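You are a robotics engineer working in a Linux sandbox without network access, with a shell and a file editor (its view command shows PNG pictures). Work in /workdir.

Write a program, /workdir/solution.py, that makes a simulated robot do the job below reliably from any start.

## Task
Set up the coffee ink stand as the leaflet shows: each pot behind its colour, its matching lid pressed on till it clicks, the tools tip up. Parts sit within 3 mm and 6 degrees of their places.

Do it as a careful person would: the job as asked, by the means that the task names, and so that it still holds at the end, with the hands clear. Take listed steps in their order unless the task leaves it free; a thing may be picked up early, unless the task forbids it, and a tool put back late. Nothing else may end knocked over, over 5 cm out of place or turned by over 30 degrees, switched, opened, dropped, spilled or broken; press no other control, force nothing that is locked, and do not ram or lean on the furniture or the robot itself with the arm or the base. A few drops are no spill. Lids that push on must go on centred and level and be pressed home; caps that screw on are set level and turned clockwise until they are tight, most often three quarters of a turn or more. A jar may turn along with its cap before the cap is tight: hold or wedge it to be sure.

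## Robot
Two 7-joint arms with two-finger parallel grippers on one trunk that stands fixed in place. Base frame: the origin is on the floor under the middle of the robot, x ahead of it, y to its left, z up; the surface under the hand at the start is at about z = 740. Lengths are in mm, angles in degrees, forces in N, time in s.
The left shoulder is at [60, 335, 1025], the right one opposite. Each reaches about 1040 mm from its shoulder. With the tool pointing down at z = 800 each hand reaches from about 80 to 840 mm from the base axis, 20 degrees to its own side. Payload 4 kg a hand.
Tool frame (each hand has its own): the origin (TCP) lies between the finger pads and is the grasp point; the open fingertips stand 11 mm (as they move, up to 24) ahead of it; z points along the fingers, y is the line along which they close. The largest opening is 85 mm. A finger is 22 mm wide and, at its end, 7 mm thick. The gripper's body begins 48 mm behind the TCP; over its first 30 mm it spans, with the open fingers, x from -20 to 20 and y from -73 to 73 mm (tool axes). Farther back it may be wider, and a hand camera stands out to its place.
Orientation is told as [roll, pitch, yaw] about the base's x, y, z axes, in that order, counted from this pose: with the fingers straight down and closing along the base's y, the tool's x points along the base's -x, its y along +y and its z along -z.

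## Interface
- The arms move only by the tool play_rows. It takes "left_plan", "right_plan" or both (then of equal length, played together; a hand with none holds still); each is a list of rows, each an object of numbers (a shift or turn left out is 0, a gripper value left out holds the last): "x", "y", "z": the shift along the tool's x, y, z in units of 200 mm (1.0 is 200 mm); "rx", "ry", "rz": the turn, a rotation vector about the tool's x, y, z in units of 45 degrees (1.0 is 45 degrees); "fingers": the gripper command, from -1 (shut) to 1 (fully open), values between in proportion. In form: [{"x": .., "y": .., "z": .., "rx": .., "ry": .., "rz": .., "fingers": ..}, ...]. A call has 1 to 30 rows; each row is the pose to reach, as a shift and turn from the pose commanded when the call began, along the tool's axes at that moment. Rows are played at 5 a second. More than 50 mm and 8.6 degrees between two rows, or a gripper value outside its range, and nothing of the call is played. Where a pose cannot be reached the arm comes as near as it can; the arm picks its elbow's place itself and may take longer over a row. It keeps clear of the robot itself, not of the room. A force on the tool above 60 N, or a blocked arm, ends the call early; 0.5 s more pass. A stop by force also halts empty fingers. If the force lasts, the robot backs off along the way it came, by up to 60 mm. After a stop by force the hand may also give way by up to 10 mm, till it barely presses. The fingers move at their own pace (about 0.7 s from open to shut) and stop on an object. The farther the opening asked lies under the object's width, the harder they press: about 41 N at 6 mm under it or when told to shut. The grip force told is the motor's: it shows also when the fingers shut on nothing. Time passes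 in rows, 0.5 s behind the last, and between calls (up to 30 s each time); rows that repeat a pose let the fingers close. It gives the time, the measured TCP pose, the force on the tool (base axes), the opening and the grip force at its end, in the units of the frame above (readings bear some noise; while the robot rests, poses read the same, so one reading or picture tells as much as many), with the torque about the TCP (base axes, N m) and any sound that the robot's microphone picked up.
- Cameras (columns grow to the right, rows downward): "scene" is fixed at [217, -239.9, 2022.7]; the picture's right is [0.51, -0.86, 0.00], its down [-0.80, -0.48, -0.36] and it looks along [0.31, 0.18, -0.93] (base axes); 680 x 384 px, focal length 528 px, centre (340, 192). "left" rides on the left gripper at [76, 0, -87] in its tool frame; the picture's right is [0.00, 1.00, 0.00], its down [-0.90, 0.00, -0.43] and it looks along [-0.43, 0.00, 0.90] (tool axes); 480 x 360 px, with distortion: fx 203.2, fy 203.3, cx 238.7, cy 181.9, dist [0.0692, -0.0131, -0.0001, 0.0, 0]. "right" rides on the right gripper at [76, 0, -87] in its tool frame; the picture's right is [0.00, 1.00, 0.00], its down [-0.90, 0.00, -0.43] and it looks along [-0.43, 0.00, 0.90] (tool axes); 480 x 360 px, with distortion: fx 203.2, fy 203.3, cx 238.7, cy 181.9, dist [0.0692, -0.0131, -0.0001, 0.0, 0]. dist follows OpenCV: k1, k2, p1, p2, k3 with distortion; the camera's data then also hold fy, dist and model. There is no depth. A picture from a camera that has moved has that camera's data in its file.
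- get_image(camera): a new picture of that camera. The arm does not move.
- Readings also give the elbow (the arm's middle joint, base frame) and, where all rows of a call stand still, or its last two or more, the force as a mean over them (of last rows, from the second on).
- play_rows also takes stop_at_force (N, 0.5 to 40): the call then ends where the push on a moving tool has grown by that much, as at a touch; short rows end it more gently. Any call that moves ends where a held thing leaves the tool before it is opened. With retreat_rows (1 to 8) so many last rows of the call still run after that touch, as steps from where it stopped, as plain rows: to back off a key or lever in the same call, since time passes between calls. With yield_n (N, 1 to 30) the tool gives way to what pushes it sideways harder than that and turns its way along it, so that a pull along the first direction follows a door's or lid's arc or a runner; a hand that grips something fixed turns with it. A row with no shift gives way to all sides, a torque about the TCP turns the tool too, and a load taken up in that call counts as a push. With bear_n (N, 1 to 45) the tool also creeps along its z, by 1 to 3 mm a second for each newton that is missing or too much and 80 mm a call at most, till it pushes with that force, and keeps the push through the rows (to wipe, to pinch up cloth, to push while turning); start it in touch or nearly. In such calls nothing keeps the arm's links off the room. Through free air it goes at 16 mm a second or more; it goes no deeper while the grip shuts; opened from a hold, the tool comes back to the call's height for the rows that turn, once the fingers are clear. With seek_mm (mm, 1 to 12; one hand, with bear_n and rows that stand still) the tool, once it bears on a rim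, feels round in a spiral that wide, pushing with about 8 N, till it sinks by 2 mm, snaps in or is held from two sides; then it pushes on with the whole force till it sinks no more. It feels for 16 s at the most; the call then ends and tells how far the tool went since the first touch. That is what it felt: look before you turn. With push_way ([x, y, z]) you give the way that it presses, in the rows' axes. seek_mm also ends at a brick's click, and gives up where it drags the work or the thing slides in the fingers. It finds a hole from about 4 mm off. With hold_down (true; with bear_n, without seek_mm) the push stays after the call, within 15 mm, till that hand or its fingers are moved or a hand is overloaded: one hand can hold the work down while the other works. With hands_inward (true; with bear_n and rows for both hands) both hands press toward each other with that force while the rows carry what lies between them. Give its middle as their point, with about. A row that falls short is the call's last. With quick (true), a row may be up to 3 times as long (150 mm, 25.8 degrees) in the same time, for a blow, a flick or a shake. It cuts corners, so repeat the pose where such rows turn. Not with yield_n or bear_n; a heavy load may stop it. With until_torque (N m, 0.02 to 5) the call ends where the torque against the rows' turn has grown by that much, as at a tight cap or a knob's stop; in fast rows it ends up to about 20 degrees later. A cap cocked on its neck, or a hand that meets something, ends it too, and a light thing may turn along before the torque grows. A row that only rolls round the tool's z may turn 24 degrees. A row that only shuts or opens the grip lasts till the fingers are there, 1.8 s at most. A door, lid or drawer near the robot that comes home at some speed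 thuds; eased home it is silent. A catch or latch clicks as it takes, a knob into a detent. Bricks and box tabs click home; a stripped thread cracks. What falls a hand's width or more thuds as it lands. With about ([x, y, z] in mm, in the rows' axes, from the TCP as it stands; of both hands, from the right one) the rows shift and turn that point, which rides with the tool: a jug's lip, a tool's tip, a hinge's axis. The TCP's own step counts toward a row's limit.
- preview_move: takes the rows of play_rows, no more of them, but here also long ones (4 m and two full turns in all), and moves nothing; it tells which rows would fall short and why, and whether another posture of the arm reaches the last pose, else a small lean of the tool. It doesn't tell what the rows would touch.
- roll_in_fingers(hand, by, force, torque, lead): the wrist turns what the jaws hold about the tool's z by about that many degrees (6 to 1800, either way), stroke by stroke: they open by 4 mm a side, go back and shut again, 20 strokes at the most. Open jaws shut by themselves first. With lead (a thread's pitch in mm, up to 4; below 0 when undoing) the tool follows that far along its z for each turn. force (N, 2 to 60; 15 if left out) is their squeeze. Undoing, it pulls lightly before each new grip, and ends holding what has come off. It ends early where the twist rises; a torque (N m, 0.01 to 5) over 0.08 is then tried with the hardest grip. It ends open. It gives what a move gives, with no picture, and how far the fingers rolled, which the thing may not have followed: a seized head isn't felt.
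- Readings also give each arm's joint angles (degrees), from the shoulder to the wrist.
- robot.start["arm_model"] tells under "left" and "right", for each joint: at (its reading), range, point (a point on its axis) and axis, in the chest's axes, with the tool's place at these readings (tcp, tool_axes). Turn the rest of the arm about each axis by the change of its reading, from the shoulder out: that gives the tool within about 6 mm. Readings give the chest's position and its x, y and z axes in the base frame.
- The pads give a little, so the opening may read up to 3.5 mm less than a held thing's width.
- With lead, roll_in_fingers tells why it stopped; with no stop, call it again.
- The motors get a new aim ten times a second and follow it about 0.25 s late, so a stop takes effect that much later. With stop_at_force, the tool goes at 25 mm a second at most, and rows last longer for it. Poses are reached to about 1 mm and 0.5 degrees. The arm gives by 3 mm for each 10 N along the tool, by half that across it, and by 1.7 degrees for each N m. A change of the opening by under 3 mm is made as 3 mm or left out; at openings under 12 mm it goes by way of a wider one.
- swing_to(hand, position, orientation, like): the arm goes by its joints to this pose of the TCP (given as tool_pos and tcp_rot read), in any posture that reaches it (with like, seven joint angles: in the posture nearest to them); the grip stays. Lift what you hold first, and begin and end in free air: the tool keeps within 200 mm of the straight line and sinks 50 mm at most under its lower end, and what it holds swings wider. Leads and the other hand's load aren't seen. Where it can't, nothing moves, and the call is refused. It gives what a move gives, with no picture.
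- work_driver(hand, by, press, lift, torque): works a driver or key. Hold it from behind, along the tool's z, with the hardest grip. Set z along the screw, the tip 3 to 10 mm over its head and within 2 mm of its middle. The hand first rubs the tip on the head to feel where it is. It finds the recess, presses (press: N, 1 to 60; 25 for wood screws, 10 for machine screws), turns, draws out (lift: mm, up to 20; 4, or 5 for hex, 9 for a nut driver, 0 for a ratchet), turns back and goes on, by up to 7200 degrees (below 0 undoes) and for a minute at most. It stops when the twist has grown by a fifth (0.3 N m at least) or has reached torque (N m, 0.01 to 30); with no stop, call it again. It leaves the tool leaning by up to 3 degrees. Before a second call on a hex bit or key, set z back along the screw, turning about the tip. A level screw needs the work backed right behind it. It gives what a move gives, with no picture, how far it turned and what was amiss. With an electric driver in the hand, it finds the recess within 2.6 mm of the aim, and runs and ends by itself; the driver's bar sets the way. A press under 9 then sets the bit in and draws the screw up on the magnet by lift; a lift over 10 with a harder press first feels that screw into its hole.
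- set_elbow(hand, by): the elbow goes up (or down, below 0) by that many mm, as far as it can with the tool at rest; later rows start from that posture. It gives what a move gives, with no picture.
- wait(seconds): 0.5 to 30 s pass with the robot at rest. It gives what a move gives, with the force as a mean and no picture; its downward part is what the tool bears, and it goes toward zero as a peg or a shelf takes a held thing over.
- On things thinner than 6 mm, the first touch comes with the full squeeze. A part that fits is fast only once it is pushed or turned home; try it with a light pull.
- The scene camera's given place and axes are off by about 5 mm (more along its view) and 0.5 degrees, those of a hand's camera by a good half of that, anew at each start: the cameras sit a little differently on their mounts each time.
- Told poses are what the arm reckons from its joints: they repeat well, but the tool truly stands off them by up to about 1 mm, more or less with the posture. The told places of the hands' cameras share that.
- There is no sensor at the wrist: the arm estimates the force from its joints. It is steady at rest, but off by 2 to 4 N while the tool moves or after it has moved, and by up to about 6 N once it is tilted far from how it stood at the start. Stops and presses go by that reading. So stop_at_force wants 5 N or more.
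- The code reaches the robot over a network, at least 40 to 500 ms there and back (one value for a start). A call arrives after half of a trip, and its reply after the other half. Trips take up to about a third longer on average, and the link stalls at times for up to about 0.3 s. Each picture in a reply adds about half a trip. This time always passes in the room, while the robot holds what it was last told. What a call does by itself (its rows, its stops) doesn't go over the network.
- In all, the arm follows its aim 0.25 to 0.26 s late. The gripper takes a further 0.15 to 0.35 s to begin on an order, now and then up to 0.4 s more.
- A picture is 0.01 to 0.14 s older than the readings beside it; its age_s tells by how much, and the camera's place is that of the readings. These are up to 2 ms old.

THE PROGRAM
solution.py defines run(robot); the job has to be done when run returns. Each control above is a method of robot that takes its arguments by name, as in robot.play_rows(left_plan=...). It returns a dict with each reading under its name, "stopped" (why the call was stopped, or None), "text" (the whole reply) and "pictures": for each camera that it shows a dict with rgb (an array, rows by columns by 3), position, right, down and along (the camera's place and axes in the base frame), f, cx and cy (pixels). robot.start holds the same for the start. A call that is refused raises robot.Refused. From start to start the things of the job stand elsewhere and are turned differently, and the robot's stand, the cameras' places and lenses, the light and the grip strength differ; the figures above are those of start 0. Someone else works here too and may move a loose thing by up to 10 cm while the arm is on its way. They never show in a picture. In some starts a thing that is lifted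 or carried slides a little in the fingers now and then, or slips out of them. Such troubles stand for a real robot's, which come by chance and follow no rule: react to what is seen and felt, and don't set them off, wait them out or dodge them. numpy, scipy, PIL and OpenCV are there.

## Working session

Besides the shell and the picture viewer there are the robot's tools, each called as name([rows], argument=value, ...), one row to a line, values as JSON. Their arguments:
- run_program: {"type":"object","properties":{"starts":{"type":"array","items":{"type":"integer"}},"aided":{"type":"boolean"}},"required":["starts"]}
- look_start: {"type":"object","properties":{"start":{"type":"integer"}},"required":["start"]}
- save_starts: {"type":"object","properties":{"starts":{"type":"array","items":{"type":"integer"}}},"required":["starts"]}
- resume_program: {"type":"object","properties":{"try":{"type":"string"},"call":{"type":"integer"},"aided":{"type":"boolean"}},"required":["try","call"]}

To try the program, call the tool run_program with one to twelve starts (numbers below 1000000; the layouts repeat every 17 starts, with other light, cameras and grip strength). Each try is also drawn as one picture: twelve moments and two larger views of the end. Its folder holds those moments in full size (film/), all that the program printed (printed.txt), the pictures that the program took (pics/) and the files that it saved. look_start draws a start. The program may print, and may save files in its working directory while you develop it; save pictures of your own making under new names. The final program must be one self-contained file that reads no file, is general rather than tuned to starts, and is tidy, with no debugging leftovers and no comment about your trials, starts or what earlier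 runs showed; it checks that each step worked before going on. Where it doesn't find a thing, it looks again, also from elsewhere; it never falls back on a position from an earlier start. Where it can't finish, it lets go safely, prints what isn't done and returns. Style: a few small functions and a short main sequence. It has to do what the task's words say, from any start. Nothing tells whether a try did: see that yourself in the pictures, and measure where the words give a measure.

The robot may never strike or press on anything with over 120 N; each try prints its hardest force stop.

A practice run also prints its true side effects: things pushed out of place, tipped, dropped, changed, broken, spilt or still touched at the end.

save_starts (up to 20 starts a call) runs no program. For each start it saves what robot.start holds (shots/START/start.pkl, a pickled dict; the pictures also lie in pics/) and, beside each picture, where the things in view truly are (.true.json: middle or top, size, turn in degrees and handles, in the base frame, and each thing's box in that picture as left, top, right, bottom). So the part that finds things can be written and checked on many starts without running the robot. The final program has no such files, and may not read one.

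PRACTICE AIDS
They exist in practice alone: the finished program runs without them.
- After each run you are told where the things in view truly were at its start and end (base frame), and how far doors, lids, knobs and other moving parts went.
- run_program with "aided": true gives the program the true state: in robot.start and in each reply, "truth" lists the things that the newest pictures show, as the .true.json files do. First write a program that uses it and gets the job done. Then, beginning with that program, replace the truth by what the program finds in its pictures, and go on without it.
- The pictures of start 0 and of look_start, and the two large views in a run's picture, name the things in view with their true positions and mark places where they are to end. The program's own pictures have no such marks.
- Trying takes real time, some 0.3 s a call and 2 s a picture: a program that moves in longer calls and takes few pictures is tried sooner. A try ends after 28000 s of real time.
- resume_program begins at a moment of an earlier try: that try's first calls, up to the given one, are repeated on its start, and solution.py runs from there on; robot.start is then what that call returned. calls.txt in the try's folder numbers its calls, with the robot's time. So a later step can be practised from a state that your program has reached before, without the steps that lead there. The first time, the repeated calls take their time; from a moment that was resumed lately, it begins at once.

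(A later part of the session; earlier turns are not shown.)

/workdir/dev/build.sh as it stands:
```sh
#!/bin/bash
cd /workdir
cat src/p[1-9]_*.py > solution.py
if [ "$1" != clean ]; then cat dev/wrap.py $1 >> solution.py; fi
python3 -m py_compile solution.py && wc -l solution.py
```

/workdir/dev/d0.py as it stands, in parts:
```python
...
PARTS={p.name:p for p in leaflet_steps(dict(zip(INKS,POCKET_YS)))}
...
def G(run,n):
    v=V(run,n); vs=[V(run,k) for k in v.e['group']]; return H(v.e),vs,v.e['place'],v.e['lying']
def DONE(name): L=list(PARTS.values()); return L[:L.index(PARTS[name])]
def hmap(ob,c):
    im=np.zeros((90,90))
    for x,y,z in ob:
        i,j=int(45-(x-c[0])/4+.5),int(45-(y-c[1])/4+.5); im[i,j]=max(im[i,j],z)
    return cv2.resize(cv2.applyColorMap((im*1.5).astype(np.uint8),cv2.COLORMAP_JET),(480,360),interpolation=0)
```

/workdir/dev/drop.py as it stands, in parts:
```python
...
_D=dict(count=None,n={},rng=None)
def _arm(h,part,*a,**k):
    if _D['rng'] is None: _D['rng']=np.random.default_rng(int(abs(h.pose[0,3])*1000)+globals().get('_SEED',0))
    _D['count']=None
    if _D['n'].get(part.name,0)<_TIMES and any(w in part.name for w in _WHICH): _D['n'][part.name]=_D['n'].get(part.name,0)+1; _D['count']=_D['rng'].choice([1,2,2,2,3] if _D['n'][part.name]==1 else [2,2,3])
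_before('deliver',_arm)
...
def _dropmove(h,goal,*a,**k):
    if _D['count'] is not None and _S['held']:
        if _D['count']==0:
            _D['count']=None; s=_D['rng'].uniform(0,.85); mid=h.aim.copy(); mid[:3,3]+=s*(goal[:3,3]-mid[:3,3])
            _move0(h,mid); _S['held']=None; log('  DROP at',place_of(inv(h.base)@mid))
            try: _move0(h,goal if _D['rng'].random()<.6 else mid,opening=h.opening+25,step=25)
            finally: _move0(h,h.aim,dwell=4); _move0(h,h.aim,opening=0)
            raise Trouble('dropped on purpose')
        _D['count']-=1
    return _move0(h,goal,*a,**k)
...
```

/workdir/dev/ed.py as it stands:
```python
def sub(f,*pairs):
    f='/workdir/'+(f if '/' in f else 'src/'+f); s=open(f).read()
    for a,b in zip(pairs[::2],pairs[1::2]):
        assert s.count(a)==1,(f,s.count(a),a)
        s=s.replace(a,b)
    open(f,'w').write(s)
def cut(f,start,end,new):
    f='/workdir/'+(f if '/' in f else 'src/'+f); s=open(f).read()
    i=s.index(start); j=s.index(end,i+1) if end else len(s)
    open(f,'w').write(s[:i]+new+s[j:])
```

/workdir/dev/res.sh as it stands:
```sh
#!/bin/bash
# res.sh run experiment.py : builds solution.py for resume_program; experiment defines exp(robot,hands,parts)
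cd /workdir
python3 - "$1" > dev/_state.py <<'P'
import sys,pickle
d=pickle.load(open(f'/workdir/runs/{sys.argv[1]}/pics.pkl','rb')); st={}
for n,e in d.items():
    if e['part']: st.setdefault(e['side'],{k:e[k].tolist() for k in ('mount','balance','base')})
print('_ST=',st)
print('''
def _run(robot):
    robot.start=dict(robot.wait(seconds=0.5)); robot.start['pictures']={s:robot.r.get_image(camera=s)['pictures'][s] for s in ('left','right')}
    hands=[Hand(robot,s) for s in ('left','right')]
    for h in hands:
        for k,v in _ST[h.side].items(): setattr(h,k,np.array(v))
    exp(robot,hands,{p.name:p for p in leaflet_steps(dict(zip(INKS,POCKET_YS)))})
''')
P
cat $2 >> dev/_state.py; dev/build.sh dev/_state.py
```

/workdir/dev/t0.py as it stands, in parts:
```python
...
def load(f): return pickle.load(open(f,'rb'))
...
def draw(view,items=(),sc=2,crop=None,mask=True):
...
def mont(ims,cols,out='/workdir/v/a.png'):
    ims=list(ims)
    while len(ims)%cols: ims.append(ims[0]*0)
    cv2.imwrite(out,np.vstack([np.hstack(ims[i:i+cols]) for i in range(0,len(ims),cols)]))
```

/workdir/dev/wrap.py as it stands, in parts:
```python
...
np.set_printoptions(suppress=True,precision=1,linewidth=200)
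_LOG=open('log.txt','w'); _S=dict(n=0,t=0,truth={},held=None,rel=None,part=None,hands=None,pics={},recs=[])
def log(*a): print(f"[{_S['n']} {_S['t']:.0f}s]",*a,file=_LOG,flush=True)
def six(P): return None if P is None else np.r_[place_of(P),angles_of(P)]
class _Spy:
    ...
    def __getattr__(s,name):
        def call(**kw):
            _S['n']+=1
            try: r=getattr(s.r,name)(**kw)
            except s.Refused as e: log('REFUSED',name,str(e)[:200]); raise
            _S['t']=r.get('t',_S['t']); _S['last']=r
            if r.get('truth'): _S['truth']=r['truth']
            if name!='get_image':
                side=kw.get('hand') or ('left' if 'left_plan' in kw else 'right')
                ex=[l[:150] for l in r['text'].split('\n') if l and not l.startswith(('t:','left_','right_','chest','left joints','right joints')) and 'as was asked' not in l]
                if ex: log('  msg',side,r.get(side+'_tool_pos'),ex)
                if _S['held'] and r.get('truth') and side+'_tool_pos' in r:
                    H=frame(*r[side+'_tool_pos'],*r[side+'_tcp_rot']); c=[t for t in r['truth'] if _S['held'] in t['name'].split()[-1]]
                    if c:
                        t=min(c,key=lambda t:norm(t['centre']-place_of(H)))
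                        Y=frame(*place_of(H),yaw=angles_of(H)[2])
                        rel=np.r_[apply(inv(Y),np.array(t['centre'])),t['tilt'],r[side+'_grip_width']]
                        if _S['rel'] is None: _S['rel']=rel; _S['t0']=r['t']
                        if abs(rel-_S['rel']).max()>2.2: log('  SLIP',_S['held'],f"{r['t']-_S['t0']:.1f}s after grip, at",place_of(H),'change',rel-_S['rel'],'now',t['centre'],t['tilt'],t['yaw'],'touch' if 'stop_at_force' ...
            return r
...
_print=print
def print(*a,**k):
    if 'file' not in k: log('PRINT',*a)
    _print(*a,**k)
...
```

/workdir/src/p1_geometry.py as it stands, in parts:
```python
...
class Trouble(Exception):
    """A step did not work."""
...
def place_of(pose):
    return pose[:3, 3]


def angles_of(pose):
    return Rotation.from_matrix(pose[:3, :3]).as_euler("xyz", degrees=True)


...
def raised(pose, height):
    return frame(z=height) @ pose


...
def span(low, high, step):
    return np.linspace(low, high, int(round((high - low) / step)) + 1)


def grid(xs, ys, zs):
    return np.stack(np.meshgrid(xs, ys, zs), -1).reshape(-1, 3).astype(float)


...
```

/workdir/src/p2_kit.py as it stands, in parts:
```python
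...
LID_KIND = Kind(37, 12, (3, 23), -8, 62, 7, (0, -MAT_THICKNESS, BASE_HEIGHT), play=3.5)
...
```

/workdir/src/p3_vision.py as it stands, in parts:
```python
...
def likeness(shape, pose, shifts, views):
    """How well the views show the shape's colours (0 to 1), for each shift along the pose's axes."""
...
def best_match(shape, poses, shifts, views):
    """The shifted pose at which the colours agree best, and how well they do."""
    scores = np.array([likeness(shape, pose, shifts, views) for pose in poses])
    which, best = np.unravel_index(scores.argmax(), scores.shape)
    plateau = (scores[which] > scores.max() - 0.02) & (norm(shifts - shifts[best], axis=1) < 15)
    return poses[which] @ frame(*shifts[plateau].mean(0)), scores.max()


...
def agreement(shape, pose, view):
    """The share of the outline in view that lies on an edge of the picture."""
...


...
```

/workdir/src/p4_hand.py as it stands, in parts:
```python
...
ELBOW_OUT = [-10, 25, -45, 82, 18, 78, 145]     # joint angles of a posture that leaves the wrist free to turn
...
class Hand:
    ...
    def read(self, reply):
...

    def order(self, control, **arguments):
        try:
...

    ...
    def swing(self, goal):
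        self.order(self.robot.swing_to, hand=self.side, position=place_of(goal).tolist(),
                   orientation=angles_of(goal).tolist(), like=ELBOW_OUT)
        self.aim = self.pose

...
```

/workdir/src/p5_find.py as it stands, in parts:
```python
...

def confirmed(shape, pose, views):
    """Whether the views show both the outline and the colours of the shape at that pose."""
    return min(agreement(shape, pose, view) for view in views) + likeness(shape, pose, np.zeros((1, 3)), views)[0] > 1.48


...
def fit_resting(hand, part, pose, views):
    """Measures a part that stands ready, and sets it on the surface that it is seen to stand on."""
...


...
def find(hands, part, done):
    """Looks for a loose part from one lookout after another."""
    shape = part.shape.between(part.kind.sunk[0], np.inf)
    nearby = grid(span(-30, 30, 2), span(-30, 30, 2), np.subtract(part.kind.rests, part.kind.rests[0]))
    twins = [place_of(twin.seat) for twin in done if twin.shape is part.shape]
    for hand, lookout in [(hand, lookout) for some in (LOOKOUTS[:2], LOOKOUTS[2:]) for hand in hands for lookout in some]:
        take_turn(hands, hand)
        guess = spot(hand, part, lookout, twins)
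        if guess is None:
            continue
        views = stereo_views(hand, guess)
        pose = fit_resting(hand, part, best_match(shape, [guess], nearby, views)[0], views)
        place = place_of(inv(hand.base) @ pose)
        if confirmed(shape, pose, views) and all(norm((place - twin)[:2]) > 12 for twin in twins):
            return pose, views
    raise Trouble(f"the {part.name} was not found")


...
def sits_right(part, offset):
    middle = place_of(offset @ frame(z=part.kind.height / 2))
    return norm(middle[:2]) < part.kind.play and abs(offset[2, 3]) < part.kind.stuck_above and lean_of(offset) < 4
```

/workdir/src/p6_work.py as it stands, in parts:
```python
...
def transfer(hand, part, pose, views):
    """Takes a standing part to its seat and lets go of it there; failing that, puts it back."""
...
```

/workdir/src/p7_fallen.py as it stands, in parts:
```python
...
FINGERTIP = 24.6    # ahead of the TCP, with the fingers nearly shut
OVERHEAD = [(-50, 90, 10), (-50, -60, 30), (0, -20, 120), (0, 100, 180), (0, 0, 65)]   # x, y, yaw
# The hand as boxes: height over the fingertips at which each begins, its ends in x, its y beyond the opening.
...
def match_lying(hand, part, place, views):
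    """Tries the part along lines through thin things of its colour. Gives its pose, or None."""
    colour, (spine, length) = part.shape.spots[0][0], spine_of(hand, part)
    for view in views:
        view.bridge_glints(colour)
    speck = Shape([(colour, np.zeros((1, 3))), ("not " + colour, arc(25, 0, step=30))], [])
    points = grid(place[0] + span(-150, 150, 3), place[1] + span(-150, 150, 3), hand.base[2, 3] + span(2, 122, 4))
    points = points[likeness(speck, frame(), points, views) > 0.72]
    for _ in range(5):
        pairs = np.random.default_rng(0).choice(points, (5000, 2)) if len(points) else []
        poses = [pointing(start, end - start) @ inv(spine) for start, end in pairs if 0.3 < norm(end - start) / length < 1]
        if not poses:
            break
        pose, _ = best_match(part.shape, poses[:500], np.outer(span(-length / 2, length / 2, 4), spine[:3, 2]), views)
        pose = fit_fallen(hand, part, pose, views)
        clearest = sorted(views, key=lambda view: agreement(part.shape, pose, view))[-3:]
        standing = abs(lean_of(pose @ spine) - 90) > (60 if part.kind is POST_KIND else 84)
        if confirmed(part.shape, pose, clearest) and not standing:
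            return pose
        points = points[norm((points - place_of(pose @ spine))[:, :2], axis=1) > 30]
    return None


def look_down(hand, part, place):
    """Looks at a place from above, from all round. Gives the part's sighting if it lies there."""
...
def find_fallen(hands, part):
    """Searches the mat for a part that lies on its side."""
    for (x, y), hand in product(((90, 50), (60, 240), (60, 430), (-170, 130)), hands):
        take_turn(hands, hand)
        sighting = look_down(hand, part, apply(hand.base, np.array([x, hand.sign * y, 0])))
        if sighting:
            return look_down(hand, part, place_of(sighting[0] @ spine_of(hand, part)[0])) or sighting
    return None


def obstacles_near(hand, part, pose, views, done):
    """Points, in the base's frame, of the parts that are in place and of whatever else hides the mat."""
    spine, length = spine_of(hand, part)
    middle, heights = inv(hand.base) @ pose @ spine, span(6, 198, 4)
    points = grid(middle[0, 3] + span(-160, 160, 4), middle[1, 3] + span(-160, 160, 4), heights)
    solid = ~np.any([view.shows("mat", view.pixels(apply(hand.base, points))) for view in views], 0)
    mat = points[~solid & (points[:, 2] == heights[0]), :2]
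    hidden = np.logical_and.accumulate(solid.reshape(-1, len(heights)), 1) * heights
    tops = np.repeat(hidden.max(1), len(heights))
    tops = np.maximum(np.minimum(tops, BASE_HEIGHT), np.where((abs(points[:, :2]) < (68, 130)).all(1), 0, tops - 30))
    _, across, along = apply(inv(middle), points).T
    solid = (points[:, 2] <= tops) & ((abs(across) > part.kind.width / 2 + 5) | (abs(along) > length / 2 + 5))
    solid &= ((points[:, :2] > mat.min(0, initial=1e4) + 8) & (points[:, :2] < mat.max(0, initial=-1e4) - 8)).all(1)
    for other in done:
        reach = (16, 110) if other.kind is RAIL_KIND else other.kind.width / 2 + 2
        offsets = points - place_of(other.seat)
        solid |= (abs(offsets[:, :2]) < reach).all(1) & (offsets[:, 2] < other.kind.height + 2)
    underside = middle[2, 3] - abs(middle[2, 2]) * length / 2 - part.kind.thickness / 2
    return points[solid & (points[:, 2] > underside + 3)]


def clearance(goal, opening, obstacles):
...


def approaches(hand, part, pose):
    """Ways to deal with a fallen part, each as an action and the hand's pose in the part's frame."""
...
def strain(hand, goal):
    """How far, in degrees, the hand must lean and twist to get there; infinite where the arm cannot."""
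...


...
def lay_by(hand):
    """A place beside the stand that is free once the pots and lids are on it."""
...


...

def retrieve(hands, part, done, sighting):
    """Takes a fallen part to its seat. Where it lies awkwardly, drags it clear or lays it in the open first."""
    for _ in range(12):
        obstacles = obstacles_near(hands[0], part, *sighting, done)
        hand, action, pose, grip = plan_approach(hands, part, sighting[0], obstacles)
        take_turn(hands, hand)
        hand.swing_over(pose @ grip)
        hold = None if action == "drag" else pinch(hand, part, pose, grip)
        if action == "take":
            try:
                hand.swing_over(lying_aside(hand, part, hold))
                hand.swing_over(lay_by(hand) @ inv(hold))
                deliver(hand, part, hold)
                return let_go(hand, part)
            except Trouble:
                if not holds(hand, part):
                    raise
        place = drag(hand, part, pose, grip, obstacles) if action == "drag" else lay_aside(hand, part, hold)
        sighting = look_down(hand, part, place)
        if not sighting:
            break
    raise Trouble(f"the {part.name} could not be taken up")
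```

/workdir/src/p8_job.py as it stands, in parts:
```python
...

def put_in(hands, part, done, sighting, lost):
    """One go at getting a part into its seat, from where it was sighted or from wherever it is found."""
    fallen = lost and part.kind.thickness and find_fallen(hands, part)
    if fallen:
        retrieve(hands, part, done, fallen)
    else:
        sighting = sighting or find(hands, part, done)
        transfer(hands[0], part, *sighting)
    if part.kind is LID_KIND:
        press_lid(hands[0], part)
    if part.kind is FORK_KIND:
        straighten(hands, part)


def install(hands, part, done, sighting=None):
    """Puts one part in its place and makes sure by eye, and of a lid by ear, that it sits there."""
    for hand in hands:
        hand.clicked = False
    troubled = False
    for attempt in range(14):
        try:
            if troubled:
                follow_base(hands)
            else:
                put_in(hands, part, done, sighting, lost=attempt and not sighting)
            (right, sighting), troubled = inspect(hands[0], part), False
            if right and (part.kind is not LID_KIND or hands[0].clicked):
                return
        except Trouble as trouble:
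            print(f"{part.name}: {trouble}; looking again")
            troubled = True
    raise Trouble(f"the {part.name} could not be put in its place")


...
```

```bash
cd /workdir && python3 - <<'E'
import pickle,glob,numpy as np
np.set_printoptions(precision=2,suppress=True)
s=pickle.load(open(sorted(glob.glob('shots/*/start.pkl'))[0],'rb'))
m=s['arm_model']
for side in ('left','right'):
    print(side,{k:v for k,v in m[side].items() if k!='joints'})
    for j in m[side]['joints']: print(j)
E
sed -n '/== yellow pot/,/== black lid/p' runs/032_start112/log.txt | sed 's/  */ /g' | grep -v " hold" | cut -c1-150;  sed -n '/== orange pot/,/picked/p' runs/032_start109/log.txt | sed 's/  */ /g' | cut -c1-150; sed -n '/== orange lid/,/picked/p' runs/032_start113/log.txt | sed 's/  */ /g' | cut -c1-150; sed -n '/== black pot/,/SEAT/p' runs/032_start110/log.txt | sed 's/  */ /g' | cut -c1-150;  sed -n '/== orange lid/,/SEAT/p' runs/032_start112/log.txt | sed 's/  */ /g' | cut -c1-150
```

```text
left {'at': [-0.91, 31.97, -39.4, 73.88, 19.88, 80.9, 142.82], 'range': [[-175.0, 175.0], [-126.0, 126.0], [-175.0, 175.0], [2.0, 145.0], [-175.0, 175.0], [-117.0, 117.0], [-175.0, 175.0]], 'point': [[60.0, 330.0, -128.4], [59.9, 335.4, 0.0], [171.2, 343.5, 178.5], [279.2, 340.3, 359.1], [439.7, 210.8, 328.4], [522.9, 147.4, 311.7], [522.9, 147.1, 144.2]], 'axis': [[0.0, 0.0, -1.0], [-0.0158, 0.9999, 0.0], [0.5294, 0.0084, 0.8483], [0.5261, 0.7812, -0.336], [0.7863, -0.5974, -0.1576], [0.6049, 0.7963, -0.0003], [0.0002, -0.0006, -1.0]], 'slides': [False, False, False, False, False, False, False], 'tcp': [522.9, 147.1, 2.2], 'tool_axes': [[-1.0, 0.0008, -0.0002], [0.0008, 1.0, -0.0006], [0.0002, -0.0006, -1.0]]}
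[147 160s] == yellow pot
[149 162s] match [613.5 220.5 749.1 0.3] 1.0
[153 165s] confirm True [151, 153] score 1.0 [615.1 219.7 749.1] [0.95, 1.0]
[160 175s] picked left [615.3 220. 749.1 -0.1 -0.1 0.3] w 35.9 f 43.8 
[160 175s] deliver left [ -6.9 0.2 -42.6 0.1 15.1 0.1] w 35.9
[166 180s] sight 166 [-0.1 -0.2 0.2 0. 0. -0.1] 0.91
[174 188s] down 7 False [ 0.7 0.2 -0.7] F [-3.1, 0.3, 5.5]
[181 196s] confirm True [179, 181] score 0.97 [539.9 32. 760.5] [0.9, 0.94]
[181 196s] SEAT yellow pot [-0.8 0.1 3.3 0.2 0. 0. ] False 
[196 213s] picked left [541.7 32. 757.1 0.1 -0.1 0.3] w 35.9 f 43.3 
[196 213s] deliver left [ -5.9 0.3 -42.6 0.2 15.2 -0.1] w 35.9
[202 217s] sight 202 [ 0.1 -0.8 0. 0. 0. -0.1] 0.95
[208 223s] down 7 True [-0.1 -0.1 -0.1] F [-1.6, 1.9, 1.3]
[215 230s] confirm True [213, 215] score 0.98 [539.2 31.2 760.1] [0.85, 0.85]
[215 230s] SEAT yellow pot [-1.3 -0.5 3.2 0.1 0. -0. ] False 
[228 245s] picked left [541.1 31.4 757.1 0. -0.1 0.2] w 35.9 f 42.6 
[228 245s] deliver left [ -6. 0.1 -42.7 -0.1 14.8 0.3] w 35.9
[234 249s] sight 234 [-0. -0.8 0.2 0. 0. -0.1] 0.95
[242 257s] down 7 True [-0.3 -0.1 -0.7] F [-0.2, -0.1, 1.5]
[249 264s] confirm True [247, 249] score 0.97 [540.3 31.4 759.9] [0.9, 0.9]
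[249 264s] SEAT yellow pot [-0.6 -0.3 2.8 0. -0.1 -0. ] True 
[249 264s] == black lid
[103 115s] == orange pot
[105 118s] match [533.4 88.6 750. 0. ] 0.93
[109 120s] confirm True [107, 109] score 1.0 [535. 89.7 750. ] [0.95, 0.94]
[118 131s] PRINT orange pot: the orange pot is no longer where it was; looking again
[128 145s] confirm False [126, 128] score 0.0 [540.3 -72.8 755.3] [0.37, 0.35]
[132 148s] confirm False [130, 132] score 0.0 [539.4 -73.2 757.7] [0.49, 0.54]
[132 148s] SEAT orange pot None False 
[134 151s] match [586. 64.7 750.3 0. ] 0.97
[138 154s] confirm True [136, 138] score 1.0 [586.4 63. 750.3] [0.97, 0.89]
[149 167s] picked left [586.6 63.1 750.3 0. -0.3 0. ] w 36.1 f 38.4 
[283 320s] == orange lid
[285 323s] match [ 629.5 -425.8 748.7 -0. ] 1.0
[289 326s] confirm True [287, 289] score 1.0 [ 628.5 -425.7 748.7] [1.0, 1.0]
[300 339s] PRINT orange lid: the orange lid is no longer where it was; looking again
[310 353s] confirm False [308, 310] score 0.0 [ 543.9 -123.4 785.5] [0.76, 0.71]
[314 357s] confirm False [312, 314] score 0.0 [ 543.9 -123.1 785.9] [0.8, 0.76]
[314 357s] SEAT orange lid None False 
[316 360s] match [ 697.1 -419.8 748.8 -0. ] 1.0
[320 363s] confirm True [318, 320] score 1.0 [ 697.5 -419.6 748.8] [0.98, 1.0]
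[329 375s] picked right [ 697.6 -419.6 748.8 0. -0.1 -0. ] w 36.8 f 30.9 
[33 43s] == black pot
[36 47s] match [614.5 140.2 749.3 0.2] 1.0
[40 51s] confirm True [38, 40] score 1.0 [615.1 141.2 749.3] [0.96, 0.96]
[49 63s] picked left [615.1 141.3 749.3 0.2 -0.2 0.2] w 36.1 f 34.4 
[49 63s] deliver left [ -6.8 -0. -42.3 0. 15. 0.3] w 36.1
[51 65s] hold [-0.1 0.6 0.1 -0. 0. 0. ] 0.94
[53 66s] hold [-0.1 0.6 0.1 0. 0. -0. ] 0.91
[55 70s] hold [-0.1 0.5 0. -0. 0. 0. ] 0.85
[55 70s] sight 55 [-0.3 0. 0.4 0. 0. -0. ] 0.98
[56 70s] hold [-0.1 0.5 0. 0. 0. 0. ] 0.85
[58 72s] hold [-0.1 0.5 0. 0. 0. 0. ] 0.82
[61 76s] down 7 True [ 0.7 -1.4 12. ] F [-1.6, 0.3, 1.9]
[63 77s] hold [-0.1 0.6 -0. 0. 0. 0. ] 0.79
[67 82s] down 7 True [ 1.1 -1.4 12.2] F [-0.7, 1.1, 2.0]
[69 83s] hold [-0.1 0.5 -0. 0. 0. -0. ] 0.79
[74 90s] down 7 True [-1.1 -0.5 0.4] F [-2.1, 0.8, 1.7]
[81 97s] confirm True [79, 81] score 0.95 [ 540.7 -131.7 756.7] [0.97, 0.91]
[81 97s] SEAT black pot [-0.5 0.3 0.2 -0.1 0.2 0. ] True 
[340 358s] == orange lid
[342 361s] match [ 614.7 -320.8 748.3 -0.3] 1.0
[346 364s] confirm True [344, 346] score 0.99 [ 616. -320.9 748.3] [0.98, 1.0]
[358 378s] picked right [ 616.6 -320.7 748.3 0.1 0.1 -0.3] w 36.6 f 42.6 
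[358 378s] deliver right [ -0.3 -0.5 -26.3 -0.1 8. 0.2] w 36.6
[360 380s] hold [ 0.1 -0.1 0.5 -0. 0. 0. ] 1.0
[362 381s] hold [ 0.1 -0.1 0.5 0. 0. -0. ] 1.0
[364 385s] hold [ 0.1 -0. 0.6 -0. 0. 0. ] 1.0
[364 385s] sight 364 [ 0.6 -0.9 0. 0. 0. -0. ] 0.9
[365 385s] hold [ 0.1 -0. 0.6 -0. 0. 0. ] 1.0
[367 386s] hold [ 0.1 -0.1 0.7 -0. 0. 0. ] 1.0
[371 391s] down 7 True [0.6 0.9 6.2] F [-0.4, 0.9, -1.1]
[373 392s] hold [-0. 0.2 1.1 0. 0. 0. ] 0.87
[378 397s] down 7 True [ 1.5 -0.5 5.7] F [0.1, 0.4, -1.0]
[380 399s] hold [ 0.1 -0. 0.7 -0. 0. -0. ] 0.97
[382 402s] down 7 True [-1. 0.3 0.6] F [1.1, -0.7, -0.5]
[387 408s] msg right [543.7, -22.7, 824.3] ['heard: snap']
[387 408s] down 12 True [543.7 -22.7 824.3] F [-0.4, 0.1, -0.9]
[393 414s] confirm True [391, 393] score 1.0 [542.3 -23.9 788.5] [0.92, 0.86]
[393 414s] SEAT orange lid [ 0.4 -0.5 0.9 0.2 -0.1 0. ] True Traceback (most recent call last):
  File "<stdin>", line 7, in <module>
KeyError: 'joints'
```

```bash
cd /workdir && python3 - <<'E'
exec(open('dev/ed.py').read())
sub('dev/wrap.py',"            if name!='get_image':\n                side=kw.get('hand') or ('left' if 'left_plan' in kw else 'right')\n",
"            if name!='get_image':\n                side=kw.get('hand') or ('left' if 'left_plan' in kw else 'right')\n                _print(_S['n'],name[:5],side[0],*[np.round(r[side+k]).astype(int).tolist() for k in ('_tool_pos','_tcp_rot','_joint angles')],file=_JT,flush=True)\n",
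"_LOG=open('log.txt','w');","_LOG=open('log.txt','w'); _JT=open('joints.txt','w');")
E
cat > dev/x4.py <<'E'
def exp(robot,hands,parts):
    L=list(parts.values()); part=parts['left post']; hand=hands[0]
    retrieve(hands,part,L[:L.index(part)],look_down(hand,part,place_of(lay_by(hand))))
E
dev/res.sh 032_start108 dev/x4.py
```

```text
1277 solution.py
```

resume_program(try="032_start108", call=786, aided=true)

```text
start 108: the program ran to its end; ended at 1237 s after 32 calls; force stops 0; side effects: ink post is still touched; picture: runs/033_start108/film.png
truly, at the start (base frame, mm): pale coffee ink pot middle [615.0, 270.0, 768.0], turned -90.0 degrees; light coffee ink pot middle [535.0, 190.0, 768.0], turned -90.0 degrees; strong coffee ink pot middle [535.0, 270.0, 768.0], turned -90.0 degrees; dark coffee ink pot middle [615.0, 190.0, 768.0], turned -90.0 degrees; rail post middle [695.0, 180.0, 784.0], turned -90.0 degrees; rail post middle [695.0, 120.0, 784.0], turned -90.0 degrees; tool rail middle [760.0, 150.0, 762.0], turned -90.0 degrees; inking fork middle [695.0, -190.0, 825.0], turned -90.0 degrees; wash brush middle [695.0, -120.0, 828.0], turned -90.0 degrees; dip pen middle [695.0, -60.0, 826.0], turned -90.0 degrees; pot lid middle [535.0, -270.0, 755.0], turned -90.0 degrees; pot lid middle [615.0, -270.0, 755.0], turned -90.0 degrees; pot lid middle [596.0, -189.0, 755.0], turned 19.0 degrees; pot lid middle [535.0, -190.0, 755.0], turned -90.0 degrees; ink stand base middle [565.0, 0.0, 760.0], turned -90.0 degrees; ink stand project board middle [635.0, 0.0, 764.0], turned -90.0 degrees
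truly, at the end (base frame, mm): pale coffee ink pot middle [541.0, 83.0, 776.0], turned -90.0 degrees; strong coffee ink pot middle [542.0, -27.0, 776.0], turned -90.0 degrees; dark coffee ink pot middle [541.0, -82.0, 776.0], turned -94.0 degrees; rail post middle [567.0, 245.0, 989.0], turned -29.0 degrees; rail post middle [600.0, -91.0, 792.0], turned -90.0 degrees; tool rail middle [787.0, 150.0, 758.0], turned -110.0 degrees; inking fork middle [695.0, -190.0, 825.0], turned -90.0 degrees; wash brush middle [695.0, -120.0, 828.0], turned -90.0 degrees; dip pen middle [695.0, -60.0, 826.0], turned -90.0 degrees; pot lid middle [541.0, 83.0, 794.0], turned -90.0 degrees; pot lid middle [541.0, 28.0, 794.0], turned -90.0 degrees; pot lid middle [542.0, -27.0, 794.0], turned 19.0 degrees; pot lid middle [541.0, -82.0, 794.0], turned -90.0 degrees; yellow t-shirt middle [669.0, -533.0, 774.0], its own corners (two of the hem, then the upper outer ends) [[738.0, -533.0, 742.0], [681.0, -533.0, 741.0], [640.0, -439.0, 741.0], [728.0, -615.0, 745.0]], the middle of its top edge [578.0, -528.0, 741.0], 21% lying open; ink stand base middle [565.0, 0.0, 760.0], turned -90.0 degrees; ink stand project board middle [635.0, 0.0, 764.0], turned -90.0 degrees
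m fell short ({stopped.split(';')[0]})")
<run_path>.Trouble: the left arm fell short (out of reach)
```

```bash
cd /workdir && cat runs/033*/joints.txt | tail -32; python3 - <<'E'
import pickle,glob
s=pickle.load(open(sorted(glob.glob('shots/*/start.pkl'))[0],'rb'))
print(s['arm_model']['right'])
E
```

```text
1 wait r [443, -371, 965] [0, -20, 0] [-61, 10, -59, 122, 12, 34, 175]
2 play_ l [574, 240, 1014] [0, 0, 5] [-12, 36, -41, 70, 23, 82, 148]
3 swing l [574, 239, 1013] [0, 0, 30] [-9, 35, -35, 70, 19, 81, 126]
4 play_ l [525, 330, 964] [0, 0, 10] [-26, 31, -41, 89, 21, 68, 151]
6 play_ l [524, 180, 963] [0, 0, 30] [-4, 33, -35, 84, 20, 70, 116]
8 play_ l [575, 220, 963] [0, 0, 120] [5, 34, -12, 76, 7, 71, 42]
10 play_ l [576, 340, 963] [0, 0, 180] [0, 32, 3, 79, -2, 70, 3]
12 play_ l [575, 240, 964] [0, 0, 65] [-5, 35, -26, 76, 15, 72, 94]
14 play_ l [575, 240, 1014] [0, 0, 65] [-5, 33, -26, 70, 14, 79, 95]
15 swing l [556, 239, 1014] [0, 45, -176] [-18, 13, -46, 122, -100, -29, 85]
16 play_ l [556, 238, 813] [0, 45, -176] [-7, 49, -40, 134, -45, -59, 33]
18 play_ l [557, 238, 808] [0, 45, -173] [-5, 50, -40, 133, -48, -61, 32]
19 play_ l [556, 239, 809] [0, 45, -172] [-6, 50, -40, 133, -49, -60, 32]
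20 play_ l [556, 238, 809] [0, 45, -172] [-5, 50, -40, 133, -49, -60, 32]
21 play_ l [557, 238, 774] [0, 45, -173] [-4, 57, -38, 133, -44, -66, 28]
22 play_ l [556, 238, 774] [0, 45, -173] [-4, 57, -38, 133, -43, -66, 28]
23 play_ l [556, 238, 774] [0, 45, -173] [-5, 56, -38, 133, -43, -65, 29]
24 play_ l [556, 238, 804] [0, 45, -173] [-5, 50, -39, 133, -47, -60, 31]
25 play_ l [557, 238, 1014] [0, 45, -173] [-18, 15, -48, 121, -100, -34, 82]
27 play_ l [562, 250, 1013] [-8, 12, 116] [-25, 79, -129, 90, -93, -117, 176]
28 play_ l [562, 250, 1014] [-8, 12, 116] [-25, 79, -129, 90, -93, -117, 176]
30 play_ l [560, 250, 1013] [-8, 12, 116] [-25, 78, -129, 90, -93, -118, 175]
{'at': [-6.96, 16.05, -40.36, 85.58, 10.4, 82.13, 146.3], 'range': [[-175.0, 175.0], [-126.0, 126.0], [-175.0, 175.0], [2.0, 145.0], [-175.0, 175.0], [-117.0, 117.0], [-175.0, 175.0]], 'point': [[60.0, -330.0, -128.4], [59.4, -335.3, 0.0], [116.3, -348.7, 202.2], [170.7, -350.5, 405.5], [339.2, -230.5, 378.3], [426.4, -172.2, 363.9], [426.3, -171.9, 196.4]], 'axis': [[0.0, 0.0, 1.0], [0.1211, 0.9926, 0.0], [-0.2745, 0.0335, -0.961], [-0.5254, 0.8318, 0.1791], [-0.8241, -0.5499, 0.1361], [-0.555, 0.8319, 0.0003], [-0.0005, -0.0007, 1.0]], 'slides': [False, False, False, False, False, False, False], 'tcp': [426.4, -171.8, 54.4], 'tool_axes': [[-1.0, -0.0001, -0.0005], [-0.0001, 1.0, 0.0007], [0.0005, 0.0007, -1.0]]}
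```

```bash
cd /workdir && grep -H "msg.*left the tool" runs/0[0-2][0-7]*/log.txt runs/032*/log.txt | sed 's/; the comm.*//; s/runs.//; s/.log.txt//' | cut -c1-130; cat dev/t0.py | head -50; cat dev/d9.py | head -40
```

```text
012_start8:[450 505s]   msg right [586.9, -318.9, 834.5] ['stopped in row 3 (right hand): the held thing left the tool
013_start8:[49 61s]   msg left [609.1, 139.2, 843.7] ['stopped in row 4 (left hand): the held thing left the tool
013_start8:[265 296s]   msg right [611.8, -241.4, 831.0] ['stopped in row 5 (right hand): the held thing left the tool
021_start16:[324 414s]   msg right [613.1, -320.5, 836.6] ['stopped in row 6 (right hand): the held thing left the tool
025_start23:[429 579s]   msg left [633.8, -22.5, 845.2] ['stopped in row 7 (left hand): the held thing left the tool
025_start24:[129 180s]   msg left [530.4, 90.4, 845.8] ['stopped in row 5 (left hand): the held thing left the tool
025_start24:[450 615s]   msg left [689.3, 20.8, 847.8] ['stopped in row 5 (left hand): the held thing left the tool
032_start107:[458 496s]   msg left [758.9, 156.3, 859.4] ['stopped in row 7 (left hand): the held thing left the tool
032_start108:[701 1031s]   msg left [690.1, 180.3, 845.6] ['stopped in row 5 (left hand): the held thing left the tool
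032_start115:[334 353s]   msg right [578.3, -279.3, 835.3] ['stopped in row 5 (right hand): the held thing left the tool
import pickle,glob,time,sys
for f in ('p1_geometry','p2_kit','p3_vision'): exec(compile(open(f'/workdir/src/{f}.py').read(),f,'exec'))
np.set_printoptions(precision=2,suppress=True,linewidth=180)
def load(f): return pickle.load(open(f,'rb'))
def mk(d,mount=np.eye(4)):
    H=np.eye(4); H[:3,:3]=d['R']@np.diag([-1,1,-1.]); H[:3,3]=d['p']
    v=View(d['pic'],mount,H,d['w']); v.truth=d['truth']; v.H=H; return v
def six(P): return np.r_[place_of(P),angles_of(P)]
def draw(view,items=(),sc=2,crop=None,mask=True):
    im=view.rgb.astype(np.uint8)[...,::-1].copy()
    im=cv2.resize(im,None,fx=sc,fy=sc,interpolation=cv2.INTER_CUBIC)
    if mask:
        c,_=cv2.findContours(cv2.resize(view.clear.astype(np.uint8),None,fx=sc,fy=sc),cv2.RETR_LIST,cv2.CHAIN_APPROX_NONE); cv2.drawContours(im,c,-1,(255,255,0))
    for sh,P in items:
        pts,found,_=sighted_edges(sh,P,view,2.5); px=view.pixels(apply(P,pts))
        for a,b in zip(px,found):
            cv2.circle(im,tuple(((a+.5)*sc).astype(int).tolist()),1,(255,0,255) if norm(a-b)<1.3 else (255,128,0),-1)
    if crop is not None:
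        c=(view.pixels(np.array(crop[0],float))+.5)*sc; im=cv2.getRectSubPix(im,crop[1],tuple(map(float,c.round())))
    return im[::-1,::-1].copy()
def mont(ims,cols,out='/workdir/v/a.png'):
    ims=list(ims)
    while len(ims)%cols: ims.append(ims[0]*0)
    cv2.imwrite(out,np.vstack([np.hstack(ims[i:i+cols]) for i in range(0,len(ims),cols)]))
exec(open('d0.py').read())
for run,n,c,d in (('029_start18',1304,(637,-140,754),(1,0,0)),('029_start18',1298,(637,-150,754),(1,0,0)),('026_start17',256,(711,-105,754),(.57,.82,0)),('026_start20',218,(692,-126,754),(.9,-.42,0))):
    v=V(run,n); px=v.pixels(np.array(c)+np.outer(span(-10,10,1.4),d)).round().astype(int)
    s=cv2.GaussianBlur(v.rgb,(0,0),.7)*v.e['balance']; hsv=cv2.cvtColor((s/255).astype(np.float32),cv2.COLOR_RGB2HSV)[px[:,1],px[:,0]]
    print((hsv*(1,100,100)).T.round().astype(int))
```

```bash
cd /workdir && python3 - <<'E'
exec(open('dev/ed.py').read())
sub('p5_find.py',
'''def confirmed(shape, pose, views):
    """Whether the views show both the outline and the colours of the shape at that pose."""
    return min(agreement(shape, pose, view) for view in views) + likeness(shape, pose, np.zeros((1, 3)), views)[0] > 1.48
''','''def evidence(shape, pose, views):
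    """How well (0 to 2) the views show both the outline and the colours of the shape at that pose."""
    return min(agreement(shape, pose, view) for view in views) + likeness(shape, pose, np.zeros((1, 3)), views)[0]


def confirmed(shape, pose, views):
    return evidence(shape, pose, views) > 1.48
''',
'''    """Looks for a loose part from one lookout after another."""''','''    """Looks for a loose part from one lookout after another. Gives its sighting if it stands somewhere."""''',
'''    nearby = grid(span(-30, 30, 2), span(-30, 30, 2), np.subtract(part.kind.rests, part.kind.rests[0]))
''','''    levels = [grid(span(-30, 30, 2), span(-30, 30, 2), rest - part.kind.rests[0]) for rest in part.kind.rests]
''',
'''        pose = fit_resting(hand, part, best_match(shape, [guess], nearby, views)[0], views)
''','''        poses = [fit_resting(hand, part, best_match(shape, [guess], level, views)[0], views) for level in levels]
        pose = max(poses, key=lambda candidate: evidence(shape, candidate, views))
''',
'''    raise Trouble(f"the {part.name} was not found")
''','''    return None
''',
'''abs(offset[2, 3]) < part.kind.stuck_above and''','''abs(offset[2, 3]) < part.kind.stuck_above + 2 and''')
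sub('p4_hand.py',
'''        self.order(self.robot.swing_to, hand=self.side, position=place_of(goal).tolist(),
                   orientation=angles_of(goal).tolist(), like=ELBOW_OUT)
''','''        angles = angles_of(goal).tolist()
        twist = (self.sign * angles[2] + 90) % 360 - 90
        self.order(self.robot.swing_to, hand=self.side, position=place_of(goal).tolist(), orientation=angles,
                   like=ELBOW_OUT[:6] + [ELBOW_OUT[6] - twist])
''')
E
cd dev && cat > d11.py <<'E'
exec(open('d0.py').read())
h,vs,place,P=G('032_start107',490); part=PARTS['rail']
ob=obstacles_near(h,part,P,vs,DONE('rail'))
for a,g in approaches(h,part,P):
    goal=raised(P@g,4); s=strain(h,goal)
    if s<1e9: print(a,six(inv(h.base)@goal).round(),round(s),clearance(inv(h.base)@goal,0 if a=='drag' else 36,ob).round())
mont([draw(v,[(part.shape,P)],sc=1) for v in vs]+[hmap(ob,place_of(inv(h.base)@P))],3)
E
python3 d11.py
```

```text
shift [197. 103.  30.   1.  45.  91.] 46 -37.0
shift [197. 119.  30.   1.  45.  91.] 46 -37.0
shift [197. 136.  30.   1.  45.  91.] 46 -37.0
shift [197. 152.  30.   1.  45.  91.] 46 -37.0
shift [198. 143.  36.   1.  20.  90.] 20 -38.0
drag [198. 143.  40. -20.   1.  -0.] 110 -20.0
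drag [198. 143.  40.  20.  -1. 180.] 110 -20.0
shift [198. 168.  30.   1.  45.  91.] 46 -37.0
shift [198. 159.  36.   1.  20.  90.] 20 -38.0
drag [198. 159.  40. -20.   1.  -0.] 110 -20.0
drag [198. 159.  40.  20.  -1. 180.] 110 -20.0
shift [198. 184.  30.   1.  45.  91.] 46 -37.0
shift [198. 175.  36.   1.  20.  90.] 20 -38.0
drag [198. 175.  40. -20.   1.  -0.] 110 -20.0
drag [198. 175.  40.  20.  -1. 180.] 110 -20.0
shift [198. 200.  30.   1.  45.  91.] 46 -37.0
shift [198. 191.  36.   1.  20.  90.] 20 -38.0
drag [198. 191.  40. -20.   1.  -0.] 110 -20.0
drag [198. 191.  40.  20.  -1. 180.] 110 -20.0
shift [198. 208.  36.   1.  20.  90.] 20 -38.0
drag [198. 208.  40. -20.   1.  -0.] 110 -20.0
drag [198. 208.  40.  20.  -1. 180.] 110 -20.0
shift [198. 224.  36.   1.  20.  90.] 20 -38.0
drag [198. 224.  40. -20.   1.  -0.] 110 -20.0
drag [198. 224.  40.  20.  -1. 180.] 110 -20.0
```

View /workdir/v/a.png

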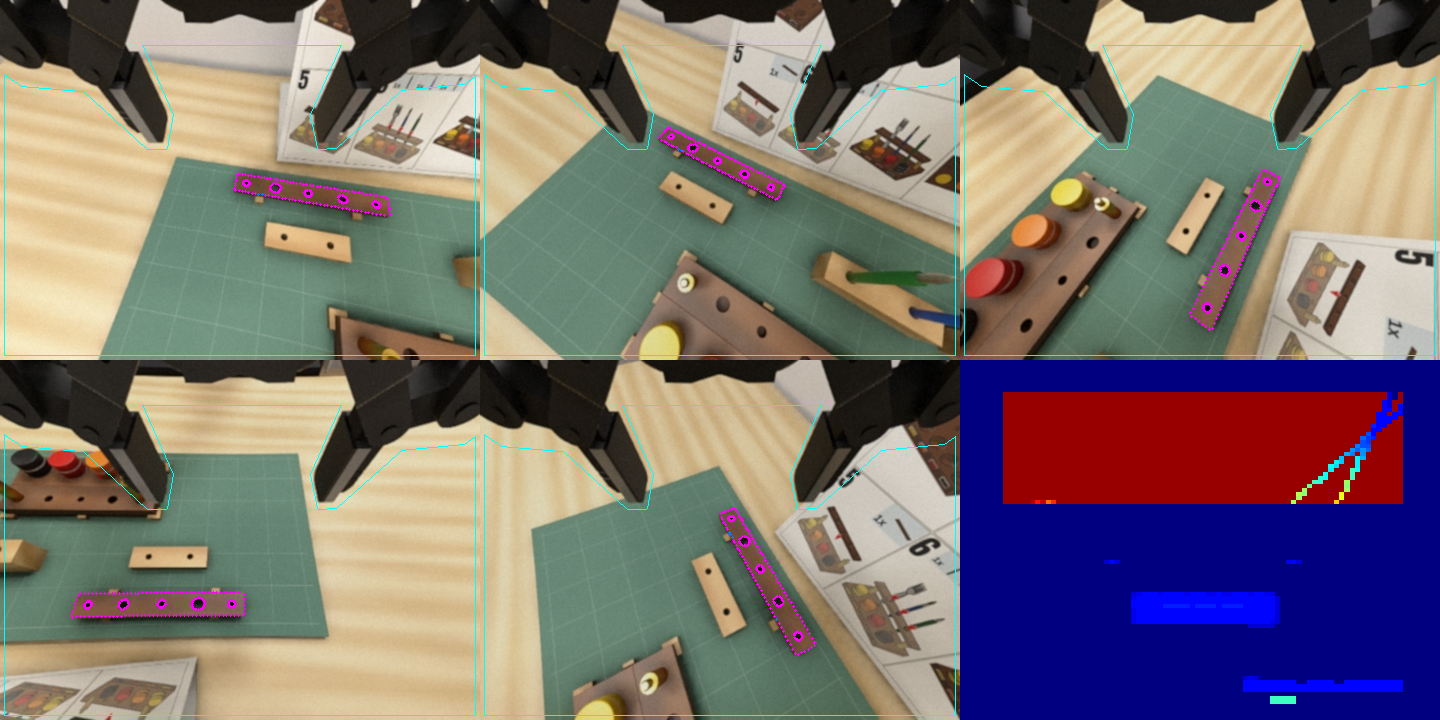

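```bash
cd /workdir && python3 - <<'E'
exec(open('dev/ed.py').read())
sub('p7_fallen.py',
'''    mat = points[~solid & (points[:, 2] == heights[0]), :2]
''','''    mat = np.vstack([points[~solid & (points[:, 2] == heights[0]), :2], middle[:2, 3]])
''',
'''    solid &= ((points[:, :2] > mat.min(0, initial=1e4) + 8) & (points[:, :2] < mat.max(0, initial=-1e4) - 8)).all(1)
''','''    solid &= ((points[:, :2] > np.percentile(mat, 4, 0)) & (points[:, :2] < np.percentile(mat, 96, 0))).all(1)
''',
'''    """Searches the mat for a part that lies on its side."""
    for (x, y), hand in product(((90, 50), (60, 240), (60, 430), (-170, 130)), hands):
''','''    """Searches the mat for a long part that lies on its side."""
    for (x, y), hand in product(SEARCH_SPOTS if part.kind.thickness else [], hands):
''',
'''or sighting
    return None
''','''or sighting
    raise Trouble(f"the {part.name} was not found")
''',
'''OVERHEAD = [''','''SEARCH_SPOTS = [(90, 50), (60, 240), (60, 430), (-170, 130)]                           # from the base, to the hand's side
OVERHEAD = [''',
'''def retrieve(hands, part, done, sighting):''','''def retrieve(hands, part, done):''',
'''    for _ in range(12):
        obstacles''','''    sighting = find_fallen(hands, part)
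    for _ in range(12):
        obstacles''')
cut('p8_job.py','def put_in','    if part.kind is LID_KIND','''def put_in(hands, part, done, sighting, as_fallen):
    """One go at getting a part into its seat, from where it was sighted or from wherever it is found."""
    if not sighting and not as_fallen:
        sighting = find(hands, part, done)
    if sighting:
        transfer(hands[0], part, *sighting)
    else:
        retrieve(hands, part, done)
''')
sub('p8_job.py','lost=attempt and not sighting','as_fallen=part.kind.thickness and attempt % 6 > 3')
sub('dev/drop.py',"_D['rng'].choice([1,2,2,2,3] if _D['n'][part.name]==1 else [2,2,3])","_D['rng'].choice(globals().get('_WHEN',[1,2,2,2,3]))",
"s=_D['rng'].uniform(0,.85);","s=_D['rng'].uniform(0,.85) if goal[2,3]-h.aim[2,3]<40 else _D['rng'].uniform(38,52)/(goal[2,3]-h.aim[2,3]);",
"goal if _D['rng'].random()<.6 else mid,opening=h.opening+25","goal if _D['rng'].random()<.3 else mid,opening=h.opening+_D['rng'].choice([5,25])")
E
(echo "_WHICH=('post','rail','pen','brush','fork'); _TIMES=1; _WHEN=[0]"; cat dev/drop.py) > dev/_x.py; dev/build.sh dev/_x.py
```

```text
1298 solution.py
```

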